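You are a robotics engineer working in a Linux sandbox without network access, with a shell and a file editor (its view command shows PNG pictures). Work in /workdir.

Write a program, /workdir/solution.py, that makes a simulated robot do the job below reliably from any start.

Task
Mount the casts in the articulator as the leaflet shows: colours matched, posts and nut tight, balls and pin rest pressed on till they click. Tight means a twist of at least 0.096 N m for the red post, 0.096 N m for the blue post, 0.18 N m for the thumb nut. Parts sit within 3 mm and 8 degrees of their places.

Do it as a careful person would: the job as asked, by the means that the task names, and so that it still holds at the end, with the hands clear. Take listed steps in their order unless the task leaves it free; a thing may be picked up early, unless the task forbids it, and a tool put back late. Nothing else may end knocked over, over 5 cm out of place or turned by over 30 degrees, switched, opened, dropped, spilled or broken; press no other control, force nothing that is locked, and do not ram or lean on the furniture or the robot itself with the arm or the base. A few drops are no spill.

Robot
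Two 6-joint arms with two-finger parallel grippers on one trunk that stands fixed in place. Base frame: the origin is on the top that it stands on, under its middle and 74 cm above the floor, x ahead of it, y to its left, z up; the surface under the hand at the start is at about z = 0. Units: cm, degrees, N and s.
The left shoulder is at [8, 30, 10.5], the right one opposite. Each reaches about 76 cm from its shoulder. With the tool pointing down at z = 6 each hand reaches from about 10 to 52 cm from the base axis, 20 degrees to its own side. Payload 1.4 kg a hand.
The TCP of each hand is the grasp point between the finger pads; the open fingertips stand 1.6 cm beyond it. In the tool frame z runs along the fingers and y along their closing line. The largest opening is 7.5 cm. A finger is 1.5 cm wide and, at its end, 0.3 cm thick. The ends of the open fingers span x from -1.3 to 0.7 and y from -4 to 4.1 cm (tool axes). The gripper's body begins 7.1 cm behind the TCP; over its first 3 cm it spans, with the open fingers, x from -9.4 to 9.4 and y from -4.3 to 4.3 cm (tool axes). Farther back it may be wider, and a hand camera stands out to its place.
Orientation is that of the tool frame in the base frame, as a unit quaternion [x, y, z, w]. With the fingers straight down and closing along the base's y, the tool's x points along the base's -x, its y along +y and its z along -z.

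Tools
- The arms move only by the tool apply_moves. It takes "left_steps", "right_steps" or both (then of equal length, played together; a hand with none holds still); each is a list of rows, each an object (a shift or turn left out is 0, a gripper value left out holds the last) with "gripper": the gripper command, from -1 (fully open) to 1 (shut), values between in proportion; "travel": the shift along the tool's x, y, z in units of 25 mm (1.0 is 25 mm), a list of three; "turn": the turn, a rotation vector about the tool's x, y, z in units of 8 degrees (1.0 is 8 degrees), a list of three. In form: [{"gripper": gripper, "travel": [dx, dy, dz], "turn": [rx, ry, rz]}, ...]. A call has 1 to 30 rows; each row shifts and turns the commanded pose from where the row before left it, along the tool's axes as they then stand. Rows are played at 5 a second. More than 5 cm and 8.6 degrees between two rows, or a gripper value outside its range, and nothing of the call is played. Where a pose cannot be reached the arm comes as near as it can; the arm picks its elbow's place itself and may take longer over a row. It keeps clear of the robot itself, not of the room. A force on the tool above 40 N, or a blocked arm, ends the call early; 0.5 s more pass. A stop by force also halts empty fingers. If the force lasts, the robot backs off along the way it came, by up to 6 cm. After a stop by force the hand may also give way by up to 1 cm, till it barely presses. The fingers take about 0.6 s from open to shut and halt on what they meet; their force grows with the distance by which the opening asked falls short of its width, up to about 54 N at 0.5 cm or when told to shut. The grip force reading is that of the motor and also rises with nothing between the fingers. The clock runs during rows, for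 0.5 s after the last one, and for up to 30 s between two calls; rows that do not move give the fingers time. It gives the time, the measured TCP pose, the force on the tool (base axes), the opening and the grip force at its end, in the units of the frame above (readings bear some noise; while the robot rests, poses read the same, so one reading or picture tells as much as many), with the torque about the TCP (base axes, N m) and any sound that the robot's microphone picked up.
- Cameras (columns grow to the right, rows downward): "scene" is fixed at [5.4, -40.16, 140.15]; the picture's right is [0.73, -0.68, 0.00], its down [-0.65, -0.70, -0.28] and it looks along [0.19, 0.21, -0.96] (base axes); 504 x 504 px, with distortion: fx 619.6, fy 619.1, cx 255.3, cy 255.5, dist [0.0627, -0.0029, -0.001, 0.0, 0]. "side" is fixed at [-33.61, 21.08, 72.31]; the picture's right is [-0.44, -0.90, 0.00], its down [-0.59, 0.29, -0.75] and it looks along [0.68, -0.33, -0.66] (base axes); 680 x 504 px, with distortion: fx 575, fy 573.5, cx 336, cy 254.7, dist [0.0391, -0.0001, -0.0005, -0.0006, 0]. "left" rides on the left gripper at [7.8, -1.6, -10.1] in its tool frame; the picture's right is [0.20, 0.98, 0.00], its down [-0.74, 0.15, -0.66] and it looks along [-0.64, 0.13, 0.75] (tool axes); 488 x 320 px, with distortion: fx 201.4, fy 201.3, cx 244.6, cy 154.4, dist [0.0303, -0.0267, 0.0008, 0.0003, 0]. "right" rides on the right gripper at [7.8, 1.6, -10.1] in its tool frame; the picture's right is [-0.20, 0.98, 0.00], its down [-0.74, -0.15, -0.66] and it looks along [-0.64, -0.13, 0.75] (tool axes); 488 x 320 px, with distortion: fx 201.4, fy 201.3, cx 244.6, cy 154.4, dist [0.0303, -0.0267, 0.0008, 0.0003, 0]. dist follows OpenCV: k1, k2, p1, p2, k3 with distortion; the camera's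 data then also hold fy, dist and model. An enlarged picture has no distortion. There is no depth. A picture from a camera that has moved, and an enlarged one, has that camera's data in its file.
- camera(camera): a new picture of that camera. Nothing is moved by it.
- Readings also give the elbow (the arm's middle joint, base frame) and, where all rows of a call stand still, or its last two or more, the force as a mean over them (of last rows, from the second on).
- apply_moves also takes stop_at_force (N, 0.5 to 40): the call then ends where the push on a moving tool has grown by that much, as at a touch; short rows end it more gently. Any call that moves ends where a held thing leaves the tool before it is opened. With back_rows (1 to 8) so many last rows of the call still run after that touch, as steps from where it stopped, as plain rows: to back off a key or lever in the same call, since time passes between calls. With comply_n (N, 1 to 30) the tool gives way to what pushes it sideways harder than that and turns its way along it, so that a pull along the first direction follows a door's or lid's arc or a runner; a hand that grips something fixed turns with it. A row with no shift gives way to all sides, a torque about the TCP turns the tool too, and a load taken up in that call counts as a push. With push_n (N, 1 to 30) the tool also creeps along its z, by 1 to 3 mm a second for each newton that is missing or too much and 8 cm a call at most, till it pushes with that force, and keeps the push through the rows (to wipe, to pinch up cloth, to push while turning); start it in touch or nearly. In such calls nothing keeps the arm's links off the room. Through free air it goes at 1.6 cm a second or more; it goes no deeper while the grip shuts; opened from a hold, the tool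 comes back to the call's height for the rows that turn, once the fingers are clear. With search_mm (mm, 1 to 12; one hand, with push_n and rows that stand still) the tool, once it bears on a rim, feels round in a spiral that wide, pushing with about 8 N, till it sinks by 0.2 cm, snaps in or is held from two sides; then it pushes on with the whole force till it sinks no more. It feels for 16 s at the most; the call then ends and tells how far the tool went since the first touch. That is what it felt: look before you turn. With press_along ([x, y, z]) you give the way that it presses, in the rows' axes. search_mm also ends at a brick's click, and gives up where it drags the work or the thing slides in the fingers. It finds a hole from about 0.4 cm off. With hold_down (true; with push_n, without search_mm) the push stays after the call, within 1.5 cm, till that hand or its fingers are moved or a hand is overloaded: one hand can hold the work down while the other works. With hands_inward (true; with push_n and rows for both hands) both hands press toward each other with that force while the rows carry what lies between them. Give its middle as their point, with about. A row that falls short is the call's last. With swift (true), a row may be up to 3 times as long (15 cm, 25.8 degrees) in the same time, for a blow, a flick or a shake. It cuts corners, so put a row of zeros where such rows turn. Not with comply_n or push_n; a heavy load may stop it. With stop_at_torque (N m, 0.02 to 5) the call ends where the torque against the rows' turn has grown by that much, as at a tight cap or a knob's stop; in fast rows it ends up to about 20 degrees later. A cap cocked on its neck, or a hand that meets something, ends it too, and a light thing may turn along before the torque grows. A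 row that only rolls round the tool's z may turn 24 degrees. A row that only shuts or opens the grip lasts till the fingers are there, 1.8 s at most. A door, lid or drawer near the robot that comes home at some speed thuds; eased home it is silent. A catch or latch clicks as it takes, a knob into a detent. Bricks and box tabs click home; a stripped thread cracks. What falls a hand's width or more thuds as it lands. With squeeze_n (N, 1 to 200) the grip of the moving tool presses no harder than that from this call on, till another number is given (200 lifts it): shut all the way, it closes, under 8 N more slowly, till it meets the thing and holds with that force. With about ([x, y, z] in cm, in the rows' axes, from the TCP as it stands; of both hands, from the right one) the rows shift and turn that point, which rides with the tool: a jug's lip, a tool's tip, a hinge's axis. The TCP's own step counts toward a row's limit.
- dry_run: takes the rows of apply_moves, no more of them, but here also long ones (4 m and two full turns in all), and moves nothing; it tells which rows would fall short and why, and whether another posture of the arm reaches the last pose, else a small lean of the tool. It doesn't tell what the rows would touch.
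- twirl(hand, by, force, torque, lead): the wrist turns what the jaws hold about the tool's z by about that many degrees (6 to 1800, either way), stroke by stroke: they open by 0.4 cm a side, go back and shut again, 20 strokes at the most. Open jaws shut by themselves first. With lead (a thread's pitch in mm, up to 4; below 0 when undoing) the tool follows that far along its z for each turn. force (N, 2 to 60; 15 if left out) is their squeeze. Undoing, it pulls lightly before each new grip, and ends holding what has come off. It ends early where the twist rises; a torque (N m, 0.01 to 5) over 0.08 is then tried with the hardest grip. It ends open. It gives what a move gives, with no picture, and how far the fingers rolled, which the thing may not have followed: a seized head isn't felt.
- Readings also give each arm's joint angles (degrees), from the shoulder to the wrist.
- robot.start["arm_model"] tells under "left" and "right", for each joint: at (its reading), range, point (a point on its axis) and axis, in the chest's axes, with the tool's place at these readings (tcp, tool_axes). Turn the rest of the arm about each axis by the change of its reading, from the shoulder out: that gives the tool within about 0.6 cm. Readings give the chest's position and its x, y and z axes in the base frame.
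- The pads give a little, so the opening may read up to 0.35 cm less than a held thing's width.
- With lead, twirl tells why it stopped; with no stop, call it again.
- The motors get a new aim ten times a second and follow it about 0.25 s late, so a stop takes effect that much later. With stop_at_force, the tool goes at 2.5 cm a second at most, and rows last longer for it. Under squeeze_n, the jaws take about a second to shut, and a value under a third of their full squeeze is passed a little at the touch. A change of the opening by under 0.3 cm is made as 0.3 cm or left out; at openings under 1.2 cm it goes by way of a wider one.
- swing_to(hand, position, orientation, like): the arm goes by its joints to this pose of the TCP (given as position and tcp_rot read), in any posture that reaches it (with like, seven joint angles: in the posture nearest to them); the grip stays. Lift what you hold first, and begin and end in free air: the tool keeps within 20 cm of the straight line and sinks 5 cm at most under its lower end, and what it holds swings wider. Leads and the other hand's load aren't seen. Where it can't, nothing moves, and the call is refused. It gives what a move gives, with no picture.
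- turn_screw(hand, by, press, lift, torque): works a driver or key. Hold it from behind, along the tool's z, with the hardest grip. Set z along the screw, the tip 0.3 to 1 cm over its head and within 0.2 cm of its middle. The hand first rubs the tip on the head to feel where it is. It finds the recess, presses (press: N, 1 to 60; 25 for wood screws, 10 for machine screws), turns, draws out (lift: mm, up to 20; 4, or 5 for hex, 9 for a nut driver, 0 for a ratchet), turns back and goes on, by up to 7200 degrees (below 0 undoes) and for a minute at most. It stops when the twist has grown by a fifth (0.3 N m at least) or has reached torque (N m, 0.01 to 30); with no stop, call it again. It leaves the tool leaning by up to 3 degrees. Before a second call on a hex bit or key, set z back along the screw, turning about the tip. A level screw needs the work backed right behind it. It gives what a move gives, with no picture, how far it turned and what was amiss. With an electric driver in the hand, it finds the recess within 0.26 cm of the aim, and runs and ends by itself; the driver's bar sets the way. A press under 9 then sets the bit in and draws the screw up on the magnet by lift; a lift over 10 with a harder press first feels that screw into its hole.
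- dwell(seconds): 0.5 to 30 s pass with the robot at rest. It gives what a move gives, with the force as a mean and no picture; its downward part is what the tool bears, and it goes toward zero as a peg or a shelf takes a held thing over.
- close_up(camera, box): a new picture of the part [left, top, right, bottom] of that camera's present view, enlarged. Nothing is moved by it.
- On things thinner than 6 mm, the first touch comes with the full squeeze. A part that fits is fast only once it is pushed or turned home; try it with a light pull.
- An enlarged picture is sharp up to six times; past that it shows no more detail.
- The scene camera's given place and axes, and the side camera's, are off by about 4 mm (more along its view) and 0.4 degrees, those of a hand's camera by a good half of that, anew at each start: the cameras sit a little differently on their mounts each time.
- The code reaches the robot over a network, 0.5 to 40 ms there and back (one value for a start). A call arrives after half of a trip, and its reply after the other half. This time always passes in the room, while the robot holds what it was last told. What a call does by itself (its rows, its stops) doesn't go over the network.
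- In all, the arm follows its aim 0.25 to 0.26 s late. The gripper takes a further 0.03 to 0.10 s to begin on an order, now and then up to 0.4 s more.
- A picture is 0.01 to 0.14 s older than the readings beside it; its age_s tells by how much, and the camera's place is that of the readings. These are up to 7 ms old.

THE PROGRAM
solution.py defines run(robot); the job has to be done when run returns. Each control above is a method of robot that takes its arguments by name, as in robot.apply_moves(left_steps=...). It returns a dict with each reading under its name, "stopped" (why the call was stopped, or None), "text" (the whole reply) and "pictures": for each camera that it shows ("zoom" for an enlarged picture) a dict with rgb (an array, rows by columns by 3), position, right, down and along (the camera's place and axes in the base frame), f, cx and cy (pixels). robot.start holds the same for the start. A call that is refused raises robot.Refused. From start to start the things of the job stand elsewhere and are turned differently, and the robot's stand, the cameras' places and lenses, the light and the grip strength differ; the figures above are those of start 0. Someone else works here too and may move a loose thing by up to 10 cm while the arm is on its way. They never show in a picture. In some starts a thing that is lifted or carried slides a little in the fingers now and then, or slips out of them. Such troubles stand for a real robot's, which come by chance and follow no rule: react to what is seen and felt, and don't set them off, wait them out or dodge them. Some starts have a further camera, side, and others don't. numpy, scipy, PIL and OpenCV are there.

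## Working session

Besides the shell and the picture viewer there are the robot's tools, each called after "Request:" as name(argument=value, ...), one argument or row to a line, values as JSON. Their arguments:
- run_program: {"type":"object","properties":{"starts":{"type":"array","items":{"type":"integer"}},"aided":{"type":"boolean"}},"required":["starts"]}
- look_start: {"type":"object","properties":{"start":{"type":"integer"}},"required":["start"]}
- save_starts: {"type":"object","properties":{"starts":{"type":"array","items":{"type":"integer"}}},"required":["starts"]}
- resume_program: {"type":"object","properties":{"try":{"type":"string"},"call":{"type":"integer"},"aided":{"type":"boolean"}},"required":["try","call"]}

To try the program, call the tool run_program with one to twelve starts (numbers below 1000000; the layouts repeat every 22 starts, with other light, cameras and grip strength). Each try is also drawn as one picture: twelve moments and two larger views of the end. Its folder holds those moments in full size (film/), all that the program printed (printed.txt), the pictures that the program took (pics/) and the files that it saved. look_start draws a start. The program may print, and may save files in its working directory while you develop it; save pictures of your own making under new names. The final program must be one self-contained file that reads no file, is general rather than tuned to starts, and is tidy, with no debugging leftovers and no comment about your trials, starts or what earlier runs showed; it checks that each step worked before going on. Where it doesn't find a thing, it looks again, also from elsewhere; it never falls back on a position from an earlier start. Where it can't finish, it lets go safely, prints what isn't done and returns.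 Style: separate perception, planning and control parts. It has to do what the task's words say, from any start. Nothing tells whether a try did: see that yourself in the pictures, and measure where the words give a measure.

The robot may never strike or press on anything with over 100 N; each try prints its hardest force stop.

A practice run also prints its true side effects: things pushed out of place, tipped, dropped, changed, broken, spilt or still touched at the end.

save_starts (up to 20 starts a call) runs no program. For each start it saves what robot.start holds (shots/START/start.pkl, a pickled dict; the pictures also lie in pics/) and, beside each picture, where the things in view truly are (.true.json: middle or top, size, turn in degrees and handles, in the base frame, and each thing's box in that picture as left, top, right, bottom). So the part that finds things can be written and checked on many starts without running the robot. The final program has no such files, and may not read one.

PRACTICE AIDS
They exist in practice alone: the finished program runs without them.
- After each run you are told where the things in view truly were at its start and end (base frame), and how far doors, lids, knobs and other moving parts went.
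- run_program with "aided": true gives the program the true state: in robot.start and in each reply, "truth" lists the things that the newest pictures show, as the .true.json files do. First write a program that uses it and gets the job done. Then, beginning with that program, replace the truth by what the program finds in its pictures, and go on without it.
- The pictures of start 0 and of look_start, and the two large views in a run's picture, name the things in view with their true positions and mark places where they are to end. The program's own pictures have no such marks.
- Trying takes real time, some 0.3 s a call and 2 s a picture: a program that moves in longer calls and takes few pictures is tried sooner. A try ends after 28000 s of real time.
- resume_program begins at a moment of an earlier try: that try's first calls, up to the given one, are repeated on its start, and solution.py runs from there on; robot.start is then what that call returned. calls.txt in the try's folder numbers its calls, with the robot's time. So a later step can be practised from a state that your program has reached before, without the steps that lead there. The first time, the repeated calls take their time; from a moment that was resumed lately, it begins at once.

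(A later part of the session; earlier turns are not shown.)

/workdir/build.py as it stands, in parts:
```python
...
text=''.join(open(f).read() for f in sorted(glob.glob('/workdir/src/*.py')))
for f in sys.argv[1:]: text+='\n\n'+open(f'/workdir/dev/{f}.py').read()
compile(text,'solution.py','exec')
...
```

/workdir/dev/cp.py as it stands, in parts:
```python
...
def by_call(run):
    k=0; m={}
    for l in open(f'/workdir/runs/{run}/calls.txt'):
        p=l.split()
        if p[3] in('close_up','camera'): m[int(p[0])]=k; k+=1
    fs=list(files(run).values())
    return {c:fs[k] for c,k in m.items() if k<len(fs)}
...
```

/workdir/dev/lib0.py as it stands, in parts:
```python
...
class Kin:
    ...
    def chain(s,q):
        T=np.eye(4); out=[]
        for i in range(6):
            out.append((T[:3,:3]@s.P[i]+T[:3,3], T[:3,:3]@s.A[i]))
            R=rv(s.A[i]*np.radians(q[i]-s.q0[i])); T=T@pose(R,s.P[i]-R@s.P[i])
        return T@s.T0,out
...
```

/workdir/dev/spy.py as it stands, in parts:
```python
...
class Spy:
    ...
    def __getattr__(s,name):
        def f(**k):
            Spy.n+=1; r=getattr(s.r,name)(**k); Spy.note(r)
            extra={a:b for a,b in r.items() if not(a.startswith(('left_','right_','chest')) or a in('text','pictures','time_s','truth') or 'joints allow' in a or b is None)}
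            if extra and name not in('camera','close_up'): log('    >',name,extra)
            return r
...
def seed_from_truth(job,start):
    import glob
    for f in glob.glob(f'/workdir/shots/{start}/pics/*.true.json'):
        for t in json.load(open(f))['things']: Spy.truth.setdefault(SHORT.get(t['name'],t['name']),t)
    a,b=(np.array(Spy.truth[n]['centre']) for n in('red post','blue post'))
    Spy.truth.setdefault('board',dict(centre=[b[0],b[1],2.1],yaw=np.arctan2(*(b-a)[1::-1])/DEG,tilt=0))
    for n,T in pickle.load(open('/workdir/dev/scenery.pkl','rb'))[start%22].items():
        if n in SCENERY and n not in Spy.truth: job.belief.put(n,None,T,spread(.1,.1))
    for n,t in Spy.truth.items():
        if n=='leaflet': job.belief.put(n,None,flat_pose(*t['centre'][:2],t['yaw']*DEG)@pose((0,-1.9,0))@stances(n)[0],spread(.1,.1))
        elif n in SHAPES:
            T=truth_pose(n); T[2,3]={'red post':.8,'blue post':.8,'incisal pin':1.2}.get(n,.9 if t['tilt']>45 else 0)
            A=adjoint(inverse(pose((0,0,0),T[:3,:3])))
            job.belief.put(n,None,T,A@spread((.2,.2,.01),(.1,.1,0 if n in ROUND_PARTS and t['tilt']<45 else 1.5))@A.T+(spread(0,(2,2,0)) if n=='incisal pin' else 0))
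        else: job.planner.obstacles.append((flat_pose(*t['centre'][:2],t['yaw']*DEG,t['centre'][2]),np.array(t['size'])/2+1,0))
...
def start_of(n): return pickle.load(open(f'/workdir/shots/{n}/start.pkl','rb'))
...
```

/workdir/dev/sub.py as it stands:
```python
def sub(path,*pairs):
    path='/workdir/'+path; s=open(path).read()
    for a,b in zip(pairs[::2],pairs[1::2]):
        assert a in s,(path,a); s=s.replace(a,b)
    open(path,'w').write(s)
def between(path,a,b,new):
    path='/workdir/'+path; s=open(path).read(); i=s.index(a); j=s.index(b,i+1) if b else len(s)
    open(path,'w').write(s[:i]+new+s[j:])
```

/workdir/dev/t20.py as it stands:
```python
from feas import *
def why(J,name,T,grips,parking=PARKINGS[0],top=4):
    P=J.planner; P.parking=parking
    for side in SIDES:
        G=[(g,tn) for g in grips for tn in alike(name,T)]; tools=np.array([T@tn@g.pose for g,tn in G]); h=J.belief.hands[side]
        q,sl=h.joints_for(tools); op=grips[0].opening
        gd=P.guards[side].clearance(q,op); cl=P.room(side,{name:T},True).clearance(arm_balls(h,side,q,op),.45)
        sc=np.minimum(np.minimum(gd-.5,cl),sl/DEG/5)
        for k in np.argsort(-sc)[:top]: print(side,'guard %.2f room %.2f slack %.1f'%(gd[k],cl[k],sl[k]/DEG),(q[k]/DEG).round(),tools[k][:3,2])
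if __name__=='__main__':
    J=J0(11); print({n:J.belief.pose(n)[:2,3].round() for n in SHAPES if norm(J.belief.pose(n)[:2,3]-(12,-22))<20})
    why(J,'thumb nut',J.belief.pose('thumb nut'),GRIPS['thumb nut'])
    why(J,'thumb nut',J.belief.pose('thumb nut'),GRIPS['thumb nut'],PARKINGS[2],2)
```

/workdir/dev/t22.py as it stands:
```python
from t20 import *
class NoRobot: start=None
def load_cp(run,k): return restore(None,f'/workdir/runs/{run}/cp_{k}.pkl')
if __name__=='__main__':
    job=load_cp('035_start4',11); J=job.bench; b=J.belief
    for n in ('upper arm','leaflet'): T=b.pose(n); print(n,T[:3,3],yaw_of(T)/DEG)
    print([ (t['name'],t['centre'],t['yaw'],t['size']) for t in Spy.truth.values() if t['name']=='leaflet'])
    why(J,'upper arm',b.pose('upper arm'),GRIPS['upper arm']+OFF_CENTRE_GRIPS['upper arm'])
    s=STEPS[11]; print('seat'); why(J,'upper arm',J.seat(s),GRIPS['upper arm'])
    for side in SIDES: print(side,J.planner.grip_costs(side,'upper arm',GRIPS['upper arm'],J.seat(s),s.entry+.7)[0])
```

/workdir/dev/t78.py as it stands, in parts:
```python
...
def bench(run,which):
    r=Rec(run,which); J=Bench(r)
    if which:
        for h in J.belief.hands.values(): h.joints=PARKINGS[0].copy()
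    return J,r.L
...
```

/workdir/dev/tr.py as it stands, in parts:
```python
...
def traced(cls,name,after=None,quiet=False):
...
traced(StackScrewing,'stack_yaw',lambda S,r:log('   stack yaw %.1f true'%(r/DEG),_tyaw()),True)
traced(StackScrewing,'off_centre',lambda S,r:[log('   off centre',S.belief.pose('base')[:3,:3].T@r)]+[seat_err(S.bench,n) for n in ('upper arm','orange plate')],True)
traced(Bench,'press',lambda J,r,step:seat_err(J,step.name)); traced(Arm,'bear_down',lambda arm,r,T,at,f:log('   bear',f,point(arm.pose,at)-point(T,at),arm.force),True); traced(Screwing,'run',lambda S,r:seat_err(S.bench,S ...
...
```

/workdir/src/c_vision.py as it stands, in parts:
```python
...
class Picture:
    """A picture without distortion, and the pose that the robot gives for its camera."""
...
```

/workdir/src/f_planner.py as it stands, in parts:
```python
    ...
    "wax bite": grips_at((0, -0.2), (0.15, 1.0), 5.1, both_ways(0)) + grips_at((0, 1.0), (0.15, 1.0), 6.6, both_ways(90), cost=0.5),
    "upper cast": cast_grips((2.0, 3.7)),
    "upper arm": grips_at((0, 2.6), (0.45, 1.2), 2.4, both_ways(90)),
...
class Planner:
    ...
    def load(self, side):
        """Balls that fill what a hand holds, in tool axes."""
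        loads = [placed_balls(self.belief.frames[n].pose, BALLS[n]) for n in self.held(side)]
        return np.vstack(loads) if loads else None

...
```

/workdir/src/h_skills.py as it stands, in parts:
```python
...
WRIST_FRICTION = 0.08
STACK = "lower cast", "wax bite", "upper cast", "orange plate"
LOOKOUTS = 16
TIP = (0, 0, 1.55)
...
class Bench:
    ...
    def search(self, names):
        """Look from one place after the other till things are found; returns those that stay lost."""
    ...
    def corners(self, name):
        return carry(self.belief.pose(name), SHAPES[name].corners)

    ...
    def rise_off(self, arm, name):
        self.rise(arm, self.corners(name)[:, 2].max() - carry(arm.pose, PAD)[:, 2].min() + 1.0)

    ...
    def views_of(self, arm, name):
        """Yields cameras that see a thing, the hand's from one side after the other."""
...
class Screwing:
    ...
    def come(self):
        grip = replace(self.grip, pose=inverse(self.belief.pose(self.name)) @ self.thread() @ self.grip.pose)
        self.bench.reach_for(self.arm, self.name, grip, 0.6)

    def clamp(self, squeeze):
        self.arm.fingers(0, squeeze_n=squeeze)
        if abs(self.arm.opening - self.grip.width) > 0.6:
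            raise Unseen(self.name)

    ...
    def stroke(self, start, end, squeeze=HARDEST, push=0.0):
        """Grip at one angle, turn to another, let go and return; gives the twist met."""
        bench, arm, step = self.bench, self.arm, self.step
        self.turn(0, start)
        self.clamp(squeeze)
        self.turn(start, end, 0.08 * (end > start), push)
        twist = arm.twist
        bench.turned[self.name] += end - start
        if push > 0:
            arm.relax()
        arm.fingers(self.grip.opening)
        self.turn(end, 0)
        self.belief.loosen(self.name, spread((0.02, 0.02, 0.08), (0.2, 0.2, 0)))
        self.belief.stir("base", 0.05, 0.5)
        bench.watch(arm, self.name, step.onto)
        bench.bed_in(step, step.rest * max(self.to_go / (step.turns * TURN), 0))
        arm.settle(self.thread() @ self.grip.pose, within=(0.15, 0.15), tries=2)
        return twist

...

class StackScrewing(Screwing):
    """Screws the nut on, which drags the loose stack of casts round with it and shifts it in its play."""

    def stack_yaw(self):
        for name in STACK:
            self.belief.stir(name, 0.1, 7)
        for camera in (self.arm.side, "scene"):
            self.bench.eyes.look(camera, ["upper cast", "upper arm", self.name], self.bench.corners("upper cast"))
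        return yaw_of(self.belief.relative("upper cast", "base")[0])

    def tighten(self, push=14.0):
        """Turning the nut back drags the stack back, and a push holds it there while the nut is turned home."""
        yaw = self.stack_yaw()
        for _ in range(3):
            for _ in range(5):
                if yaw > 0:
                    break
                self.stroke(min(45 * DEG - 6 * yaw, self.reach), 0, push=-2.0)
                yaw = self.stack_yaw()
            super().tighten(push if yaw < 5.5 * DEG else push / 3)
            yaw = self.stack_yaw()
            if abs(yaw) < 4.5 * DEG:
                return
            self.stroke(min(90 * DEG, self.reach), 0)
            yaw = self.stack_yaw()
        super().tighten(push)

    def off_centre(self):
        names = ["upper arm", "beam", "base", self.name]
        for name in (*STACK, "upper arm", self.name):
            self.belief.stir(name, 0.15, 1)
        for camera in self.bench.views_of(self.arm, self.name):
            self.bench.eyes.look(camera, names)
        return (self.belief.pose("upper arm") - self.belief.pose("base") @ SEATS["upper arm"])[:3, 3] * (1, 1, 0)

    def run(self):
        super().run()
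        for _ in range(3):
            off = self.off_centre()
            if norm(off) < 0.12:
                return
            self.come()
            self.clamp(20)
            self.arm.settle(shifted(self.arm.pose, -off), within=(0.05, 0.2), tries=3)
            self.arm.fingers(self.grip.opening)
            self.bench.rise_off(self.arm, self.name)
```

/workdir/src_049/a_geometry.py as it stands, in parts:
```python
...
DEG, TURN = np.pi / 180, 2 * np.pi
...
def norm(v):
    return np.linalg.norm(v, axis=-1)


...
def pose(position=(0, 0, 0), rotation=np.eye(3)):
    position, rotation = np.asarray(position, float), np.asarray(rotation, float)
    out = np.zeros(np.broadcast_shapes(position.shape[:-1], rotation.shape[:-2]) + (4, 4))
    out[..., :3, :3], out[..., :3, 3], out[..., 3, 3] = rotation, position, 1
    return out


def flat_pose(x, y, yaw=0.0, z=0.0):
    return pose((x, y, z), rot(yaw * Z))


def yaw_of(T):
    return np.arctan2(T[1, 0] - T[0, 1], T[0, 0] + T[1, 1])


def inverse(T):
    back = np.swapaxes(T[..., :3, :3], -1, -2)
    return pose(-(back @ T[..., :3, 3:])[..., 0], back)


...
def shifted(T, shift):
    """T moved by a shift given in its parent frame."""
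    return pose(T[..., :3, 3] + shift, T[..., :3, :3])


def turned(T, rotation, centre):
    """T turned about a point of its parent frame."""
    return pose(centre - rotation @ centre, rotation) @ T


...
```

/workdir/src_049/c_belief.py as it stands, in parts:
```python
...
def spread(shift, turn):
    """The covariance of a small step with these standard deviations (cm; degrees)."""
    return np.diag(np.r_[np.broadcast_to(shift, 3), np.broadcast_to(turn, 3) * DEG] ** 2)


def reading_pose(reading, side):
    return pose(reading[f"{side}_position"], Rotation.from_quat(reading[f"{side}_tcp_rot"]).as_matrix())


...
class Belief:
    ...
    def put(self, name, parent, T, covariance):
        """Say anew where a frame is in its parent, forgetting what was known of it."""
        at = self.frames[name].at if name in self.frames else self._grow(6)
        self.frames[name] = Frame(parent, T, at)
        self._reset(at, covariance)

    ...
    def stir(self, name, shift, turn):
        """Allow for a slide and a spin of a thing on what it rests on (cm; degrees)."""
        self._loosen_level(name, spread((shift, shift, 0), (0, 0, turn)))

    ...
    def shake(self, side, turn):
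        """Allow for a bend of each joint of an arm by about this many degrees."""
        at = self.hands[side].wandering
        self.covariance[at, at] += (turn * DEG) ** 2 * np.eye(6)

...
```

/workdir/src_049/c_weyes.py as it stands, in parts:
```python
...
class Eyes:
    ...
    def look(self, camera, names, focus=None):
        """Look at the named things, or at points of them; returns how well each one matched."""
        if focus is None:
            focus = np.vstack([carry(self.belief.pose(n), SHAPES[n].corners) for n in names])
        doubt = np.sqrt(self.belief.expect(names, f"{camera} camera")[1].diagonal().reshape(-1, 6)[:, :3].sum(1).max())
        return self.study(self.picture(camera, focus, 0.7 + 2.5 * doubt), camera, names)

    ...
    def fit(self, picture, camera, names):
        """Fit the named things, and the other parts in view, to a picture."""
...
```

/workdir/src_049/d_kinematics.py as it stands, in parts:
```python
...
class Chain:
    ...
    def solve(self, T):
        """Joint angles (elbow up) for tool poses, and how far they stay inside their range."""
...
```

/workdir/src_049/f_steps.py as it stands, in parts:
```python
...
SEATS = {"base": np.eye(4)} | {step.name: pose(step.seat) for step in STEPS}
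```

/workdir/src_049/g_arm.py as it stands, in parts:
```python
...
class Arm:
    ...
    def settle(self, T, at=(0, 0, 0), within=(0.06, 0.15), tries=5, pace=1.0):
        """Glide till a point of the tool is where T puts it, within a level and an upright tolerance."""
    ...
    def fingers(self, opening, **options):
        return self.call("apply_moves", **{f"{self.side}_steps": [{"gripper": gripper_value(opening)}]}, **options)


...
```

```bash
cd /workdir && cat > dev/t92.py <<'E'
"""stack yaw by multi-start on recorded hand pictures"""
from t22 import *
import re,cp as CP
def load_pic(f):
    j=json.load(open(f[:-3]+'json')); j['rgb']=cv2.imread(f)[:,:,::-1]; return Picture(j)
def pose_arm(J,side,pic,run):
    st=start_of([k for k in sorted(map(int,os.listdir('/workdir/shots')))][0])
    mount=inverse(reading_pose(st,side))@Picture(st['pictures'][side]).read_pose
    h=J.belief.hands[side]; q,sl=h.chain.solve((pic.read_pose@inverse(mount))[None]); h.joints=q[0]; h.play[:]=0
    J.belief.shake(side,0.15)
for run in [os.path.basename(r) for r in sorted(glob.glob('/workdir/runs/04[789]_*')) if os.path.exists(r+'/cp_14.pkl')][int(sys.argv[1])::2]:
    L=open(f'/workdir/runs/{run}/log.txt').read().split('\n'); m=CP.by_call(run); out=[]
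    for i,l in enumerate(L):
        g=re.match(r'\[(\d+) .*stack yaw (\S+) true (\S+)',l)
        if not g or len(out)>2: continue
        job=load_cp(run,14); J=job.bench; b=J.belief
        side={'l':'left','r':'right'}[[re.search(r'look ([lr]) ',x).group(1) for x in L[i-6:i] if re.search(r'look ([lr]) ',x)][-1]]
        pic=load_pic(m[int(g.group(1))-1]); pose_arm(J,side,pic,run); J.eyes.openings[side]=4.2
        b.stir('base',.1,1); tried=[]; t=time.process_time()
        for n in STACK: b.stir(n,.1,7)
        for yaw in range(-10,11,4):
            b.put('upper cast','base',SEATS['upper cast']@flat_pose(0,0,yaw*DEG),spread((.15,.15,.05),(.3,.3,2.5)))
            f=J.eyes.fit(pic,side,['upper cast','upper arm'])
            tried.append((f['upper cast'].match,yaw_of(inverse(f['upper arm'].pose)@f['upper cast'].pose)/DEG,f['upper arm'].match,f['upper cast'].length))
        k=max(tried); out.append('%s/%s -> %.1f m%.2f l%.0f'%(g.group(2),g.group(3),k[1],k[0],k[3]))
        if abs(k[1]-float(g.group(3)))>2.6: out[-1]+=' !! '+' '.join('%.0f:%.2f'%(y,mm) for mm,y,_,_ in tried)
    print(run[:3],run[9:],' | '.join(out),'%.1fs'%(time.process_time()-t),flush=True)
E
cd dev; (python3 t92.py 0 > /tmp/a0 2>&1 &) ; python3 t92.py 1 > /tmp/a1 2>&1; sleep 8; cat /tmp/a0 /tmp/a1 | cut -c1-260
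```

```text
047 176 -8.8/-10 -> -7.3 m0.69 l37 !! -8:0.60 -8:0.60 -8:0.60 -7:0.69 3:0.38 12:0.26 | 1.4/2 -> 1.8 m0.74 l38 | 1.8/1 -> 2.3 m0.67 l36 4.2s
047 179 -9.2/-9 -> -9.4 m0.77 l38 | -1.4/-1 -> -0.9 m0.78 l36 | 1.7/2 -> 1.6 m0.78 l34 2.5s
047 184 -8.3/-10 -> -9.1 m0.71 l26 | 2.0/2 -> 1.1 m0.72 l22 | 1.6/0 -> 1.1 m0.71 l22 8.6s
047 186 -8.3/-10 -> -8.4 m0.73 l15 | 1.2/0 -> 1.4 m0.63 l21 | 0.9/0 -> 0.4 m0.71 l21 16.9s
047 189 -10.0/-9 -> -8.8 m0.64 l34 | 0.5/3 -> 0.9 m0.67 l40 | 0.2/1 -> -0.1 m0.74 l36 3.9s
048 184 -9.4/-10 -> -8.6 m0.66 l25 | 2.0/2 -> 1.7 m0.72 l22 | 1.4/0 -> 1.5 m0.71 l23 8.9s
048 189 -9.8/-10 -> -8.9 m0.74 l34 | -0.5/1 -> -0.1 m0.66 l39 | 2.3/3 -> 0.9 m0.71 l36 20.9s
048 212 -9.4/-10 -> -8.0 m0.49 l40 | 1.9/4 -> 2.3 m0.56 l45 | 2.2/2 -> 2.3 m0.64 l45 6.3s
048 214 -9.3/-10 -> -9.2 m0.82 l35 | 0.2/0 -> -0.1 m0.82 l35 | -1.5/-2 -> -1.0 m0.81 l31 5.7s
048 219 -8.8/-9 -> -8.8 m0.71 l46 | 2.6/3 -> 2.0 m0.68 l50 | 1.7/1 -> 1.6 m0.69 l50 2.5s
049 221 -8.3/-10 -> -8.2 m0.58 l59 | 1.8/2 -> 1.0 m0.66 l50 | -0.1/0 -> 1.1 m0.56 l49 21.3s
049 224 -5.0/-10 -> -8.6 m0.75 l27 | 5.4/3 -> 2.3 m0.74 l27 | 5.5/2 -> 2.7 m0.64 l27 15.2s
049 229 -9.4/-9 -> -9.6 m0.74 l29 | 2.4/3 -> 2.3 m0.73 l31 | 1.6/2 -> 2.0 m0.58 l29 18.7s
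049 232 -10.1/-10 -> -9.1 m0.69 l40 | 1.8/3 -> 2.3 m0.79 l40 | 1.2/1 -> 0.9 m0.81 l40 2.6s
047 177 -9.3/-9 -> -9.6 m0.70 l61 | 4.2/5 -> 3.5 m0.65 l50 | 2.9/3 -> 2.6 m0.68 l50 2.7s
047 180 -6.5/-9 -> -9.2 m0.63 l27 | 3.1/1 -> 0.5 m0.65 l28 | 2.4/0 -> 0.5 m0.57 l27 18.3s
047 185 -9.3/-10 -> -9.7 m0.72 l39 | 3.1/3 -> 2.4 m0.70 l28 | 3.3/2 -> 2.7 m0.64 l28 13.1s
047 188 -9.6/-10 -> -9.0 m0.74 l40 | -2.3/-1 -> -0.2 m0.78 l41 | 1.8/2 -> 2.0 m0.73 l47 3.8s
047 196 -8.3/-10 -> -9.3 m0.84 l29 | 0.8/1 -> 0.4 m0.87 l31 | 0.3/-1 -> 0.3 m0.87 l30 2.7s
048 187 -9.9/-10 -> -7.8 m0.67 l41 | 2.4/3 -> 1.9 m0.70 l35 | 1.7/1 -> 1.5 m0.68 l35 22.8s
048 204 -9.1/-9 -> -7.2 m0.49 l32 | -2.3/-2 -> -0.8 m0.48 l33 | -2.3/1 -> -0.9 m0.60 l32 17.5s
048 213 -8.5/-9 -> -8.7 m0.66 l40 | 0.6/2 -> 0.8 m0.76 l39 | 0.9/0 -> 0.8 m0.75 l39 5.5s
048 215 -0.0/-10 -> -9.9 m0.65 l37 | 3.7/4 -> 2.6 m0.61 l40 | 3.2/2 -> 2.3 m0.72 l39 8.3s
049 220 -8.6/-10 -> -8.1 m0.59 l38 | 5.2/5 -> 4.4 m0.67 l38 | 5.8/5 -> 6.8 m0.75 l38 6.8s
049 223 -8.8/-9 -> -9.2 m0.75 l39 | 4.0/4 -> 4.1 m0.73 l38 | 2.8/2 -> 3.0 m0.75 l38 2.7s
049 225 -9.3/-9 -> -9.9 m0.65 l23 | 4.8/7 -> 5.2 m0.71 l26 | 5.0/5 -> 6.4 m0.63 l23 18.9s
049 230 -8.4/-10 -> -9.4 m0.70 l14 | 1.7/1 -> 1.3 m0.73 l20 | 0.9/-1 -> 0.5 m0.69 l21 13.8s
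049 238 -8.8/-9 -> -8.7 m0.77 l39 | 3.4/4 -> 3.3 m0.74 l36 | 2.8/2 -> 2.9 m0.75 l38 6.7s
```

```bash
cd /workdir && cat > /tmp/e2.py <<'E'
import sys; sys.path.insert(0,'/workdir/dev')
from sub import *
between('src/h_skills.py','class StackScrewing',None,'''class StackScrewing(Screwing):
    """Screws the nut on, which drags the loose stack of casts round with it and shifts it in its play."""

    def suppose(self, yaw):
        for name in CASTS:
            self.belief.put(name, "base", SEATS[name] @ flat_pose(0, 0, yaw), spread((0.15, 0.15, 0.05), (0.3, 0.3, 2.5)))

    def stack_yaw(self):
        """How far the upper cast is turned against the upper arm, by the best of fits from several starts."""
        eyes, side, tried = self.bench.eyes, self.arm.side, []
        picture = eyes.picture(side, self.bench.corners("upper cast"), 2.5)
        for yaw in (-9, -3, 3, 9):
            self.suppose(yaw * DEG)
            fits = eyes.fit(picture, side, ["upper cast", "upper arm"])
            tried.append((fits["upper cast"].match, yaw_of(inverse(fits["upper arm"].pose) @ fits["upper cast"].pose)))
        self.suppose(max(tried)[1])
        return max(tried)[1]

    def straighten(self):
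        """While the nut is pulled up, the stack follows a small share of its turn; under a push it stays."""
        for _ in range(5):
            miss = self.stack_yaw() - 1 * DEG
            if abs(miss) < 2.5 * DEG:
                return
            angle = min(35 * DEG + 4.5 * abs(miss), self.reach)
            if miss > 0 and self.to_go < angle + 45 * DEG:
                self.stroke(angle, 0, push=STACK_PUSH)
            self.stroke(angle * (miss < 0), angle * (miss > 0), push=-2.0)

    def tighten(self, push=STACK_PUSH):
        self.straighten()
        super().tighten(push)

    def inspect(self):
        """How far the upper arm is off its centre, and how far the stack is turned."""
        yaws = []
        for name in ("orange plate", "upper arm", self.name):
            self.belief.stir(name, 0.15, 1)
        for camera in self.bench.views_of(self.arm, self.name):
            self.bench.eyes.look(camera, ["upper arm", "beam", "base", self.name])
            if camera == self.arm.side:
                yaws.append(self.stack_yaw())
        off = self.belief.pose("upper arm") - self.belief.pose("base") @ SEATS["upper arm"]
        return off[:3, 3] * (1, 1, 0), np.median(yaws)

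    def run(self):
        super().run()
        for _ in range(4):
            off, yaw = self.inspect()
            if norm(off) < 0.12 and abs(yaw) < 4.5 * DEG:
                return
            self.come()
            if abs(yaw) < 4.5 * DEG:
                self.clamp(20)
                self.arm.settle(shifted(self.arm.pose, -off), within=(0.05, 0.2), tries=3)
                self.arm.fingers(self.grip.opening)
            else:
                self.stroke(min(90 * DEG, self.reach), 0)
                self.tighten()
            self.bench.rise_off(self.arm, self.name)
''')
sub('src/h_skills.py','''STACK = "lower cast", "wax bite", "upper cast", "orange plate"
''','''CASTS, STACK_PUSH = ("lower cast", "wax bite", "upper cast"), 14.0
''','0.08 * (end > start), push)','0.08 * (end > start and push >= 0), push)')
sub('dev/tr.py',"traced(StackScrewing,'off_centre',lambda S,r:[log('   off centre',S.belief.pose('base')[:3,:3].T@r)]","traced(StackScrewing,'inspect',lambda S,r:[log('   off centre',S.belief.pose('base')[:3,:3].T@r[0],'yaw %.1f'%(r[1]/DEG))]")
E
python3 /tmp/e2.py; python3 build.py; python3 dev/lint.py; python3 build.py spy tr trf; cp -r src src_050; python3 -c "print([(n,n%22) for n in range(226,262)])"
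```

```text
3286 lines
attr? close_up 892
attr? close_up 896
attr? equations 1237
attr? Refused 2393
attr? Counter 2580
attr? vertices 1237
unused arrow_seen
long lines 48 of 3286
3481 lines
[(226, 6), (227, 7), (228, 8), (229, 9), (230, 10), (231, 11), (232, 12), (233, 13), (234, 14), (235, 15), (236, 16), (237, 17), (238, 18), (239, 19), (240, 20), (241, 21), (242, 0), (243, 1), (244, 2), (245, 3), (246, 4), (247, 5), (248, 6), (249, 7), (250, 8), (251, 9), (252, 10), (253, 11), (254, 12), (255, 13), (256, 14), (257, 15), (258, 16), (259, 17), (260, 18), (261, 19)]
```

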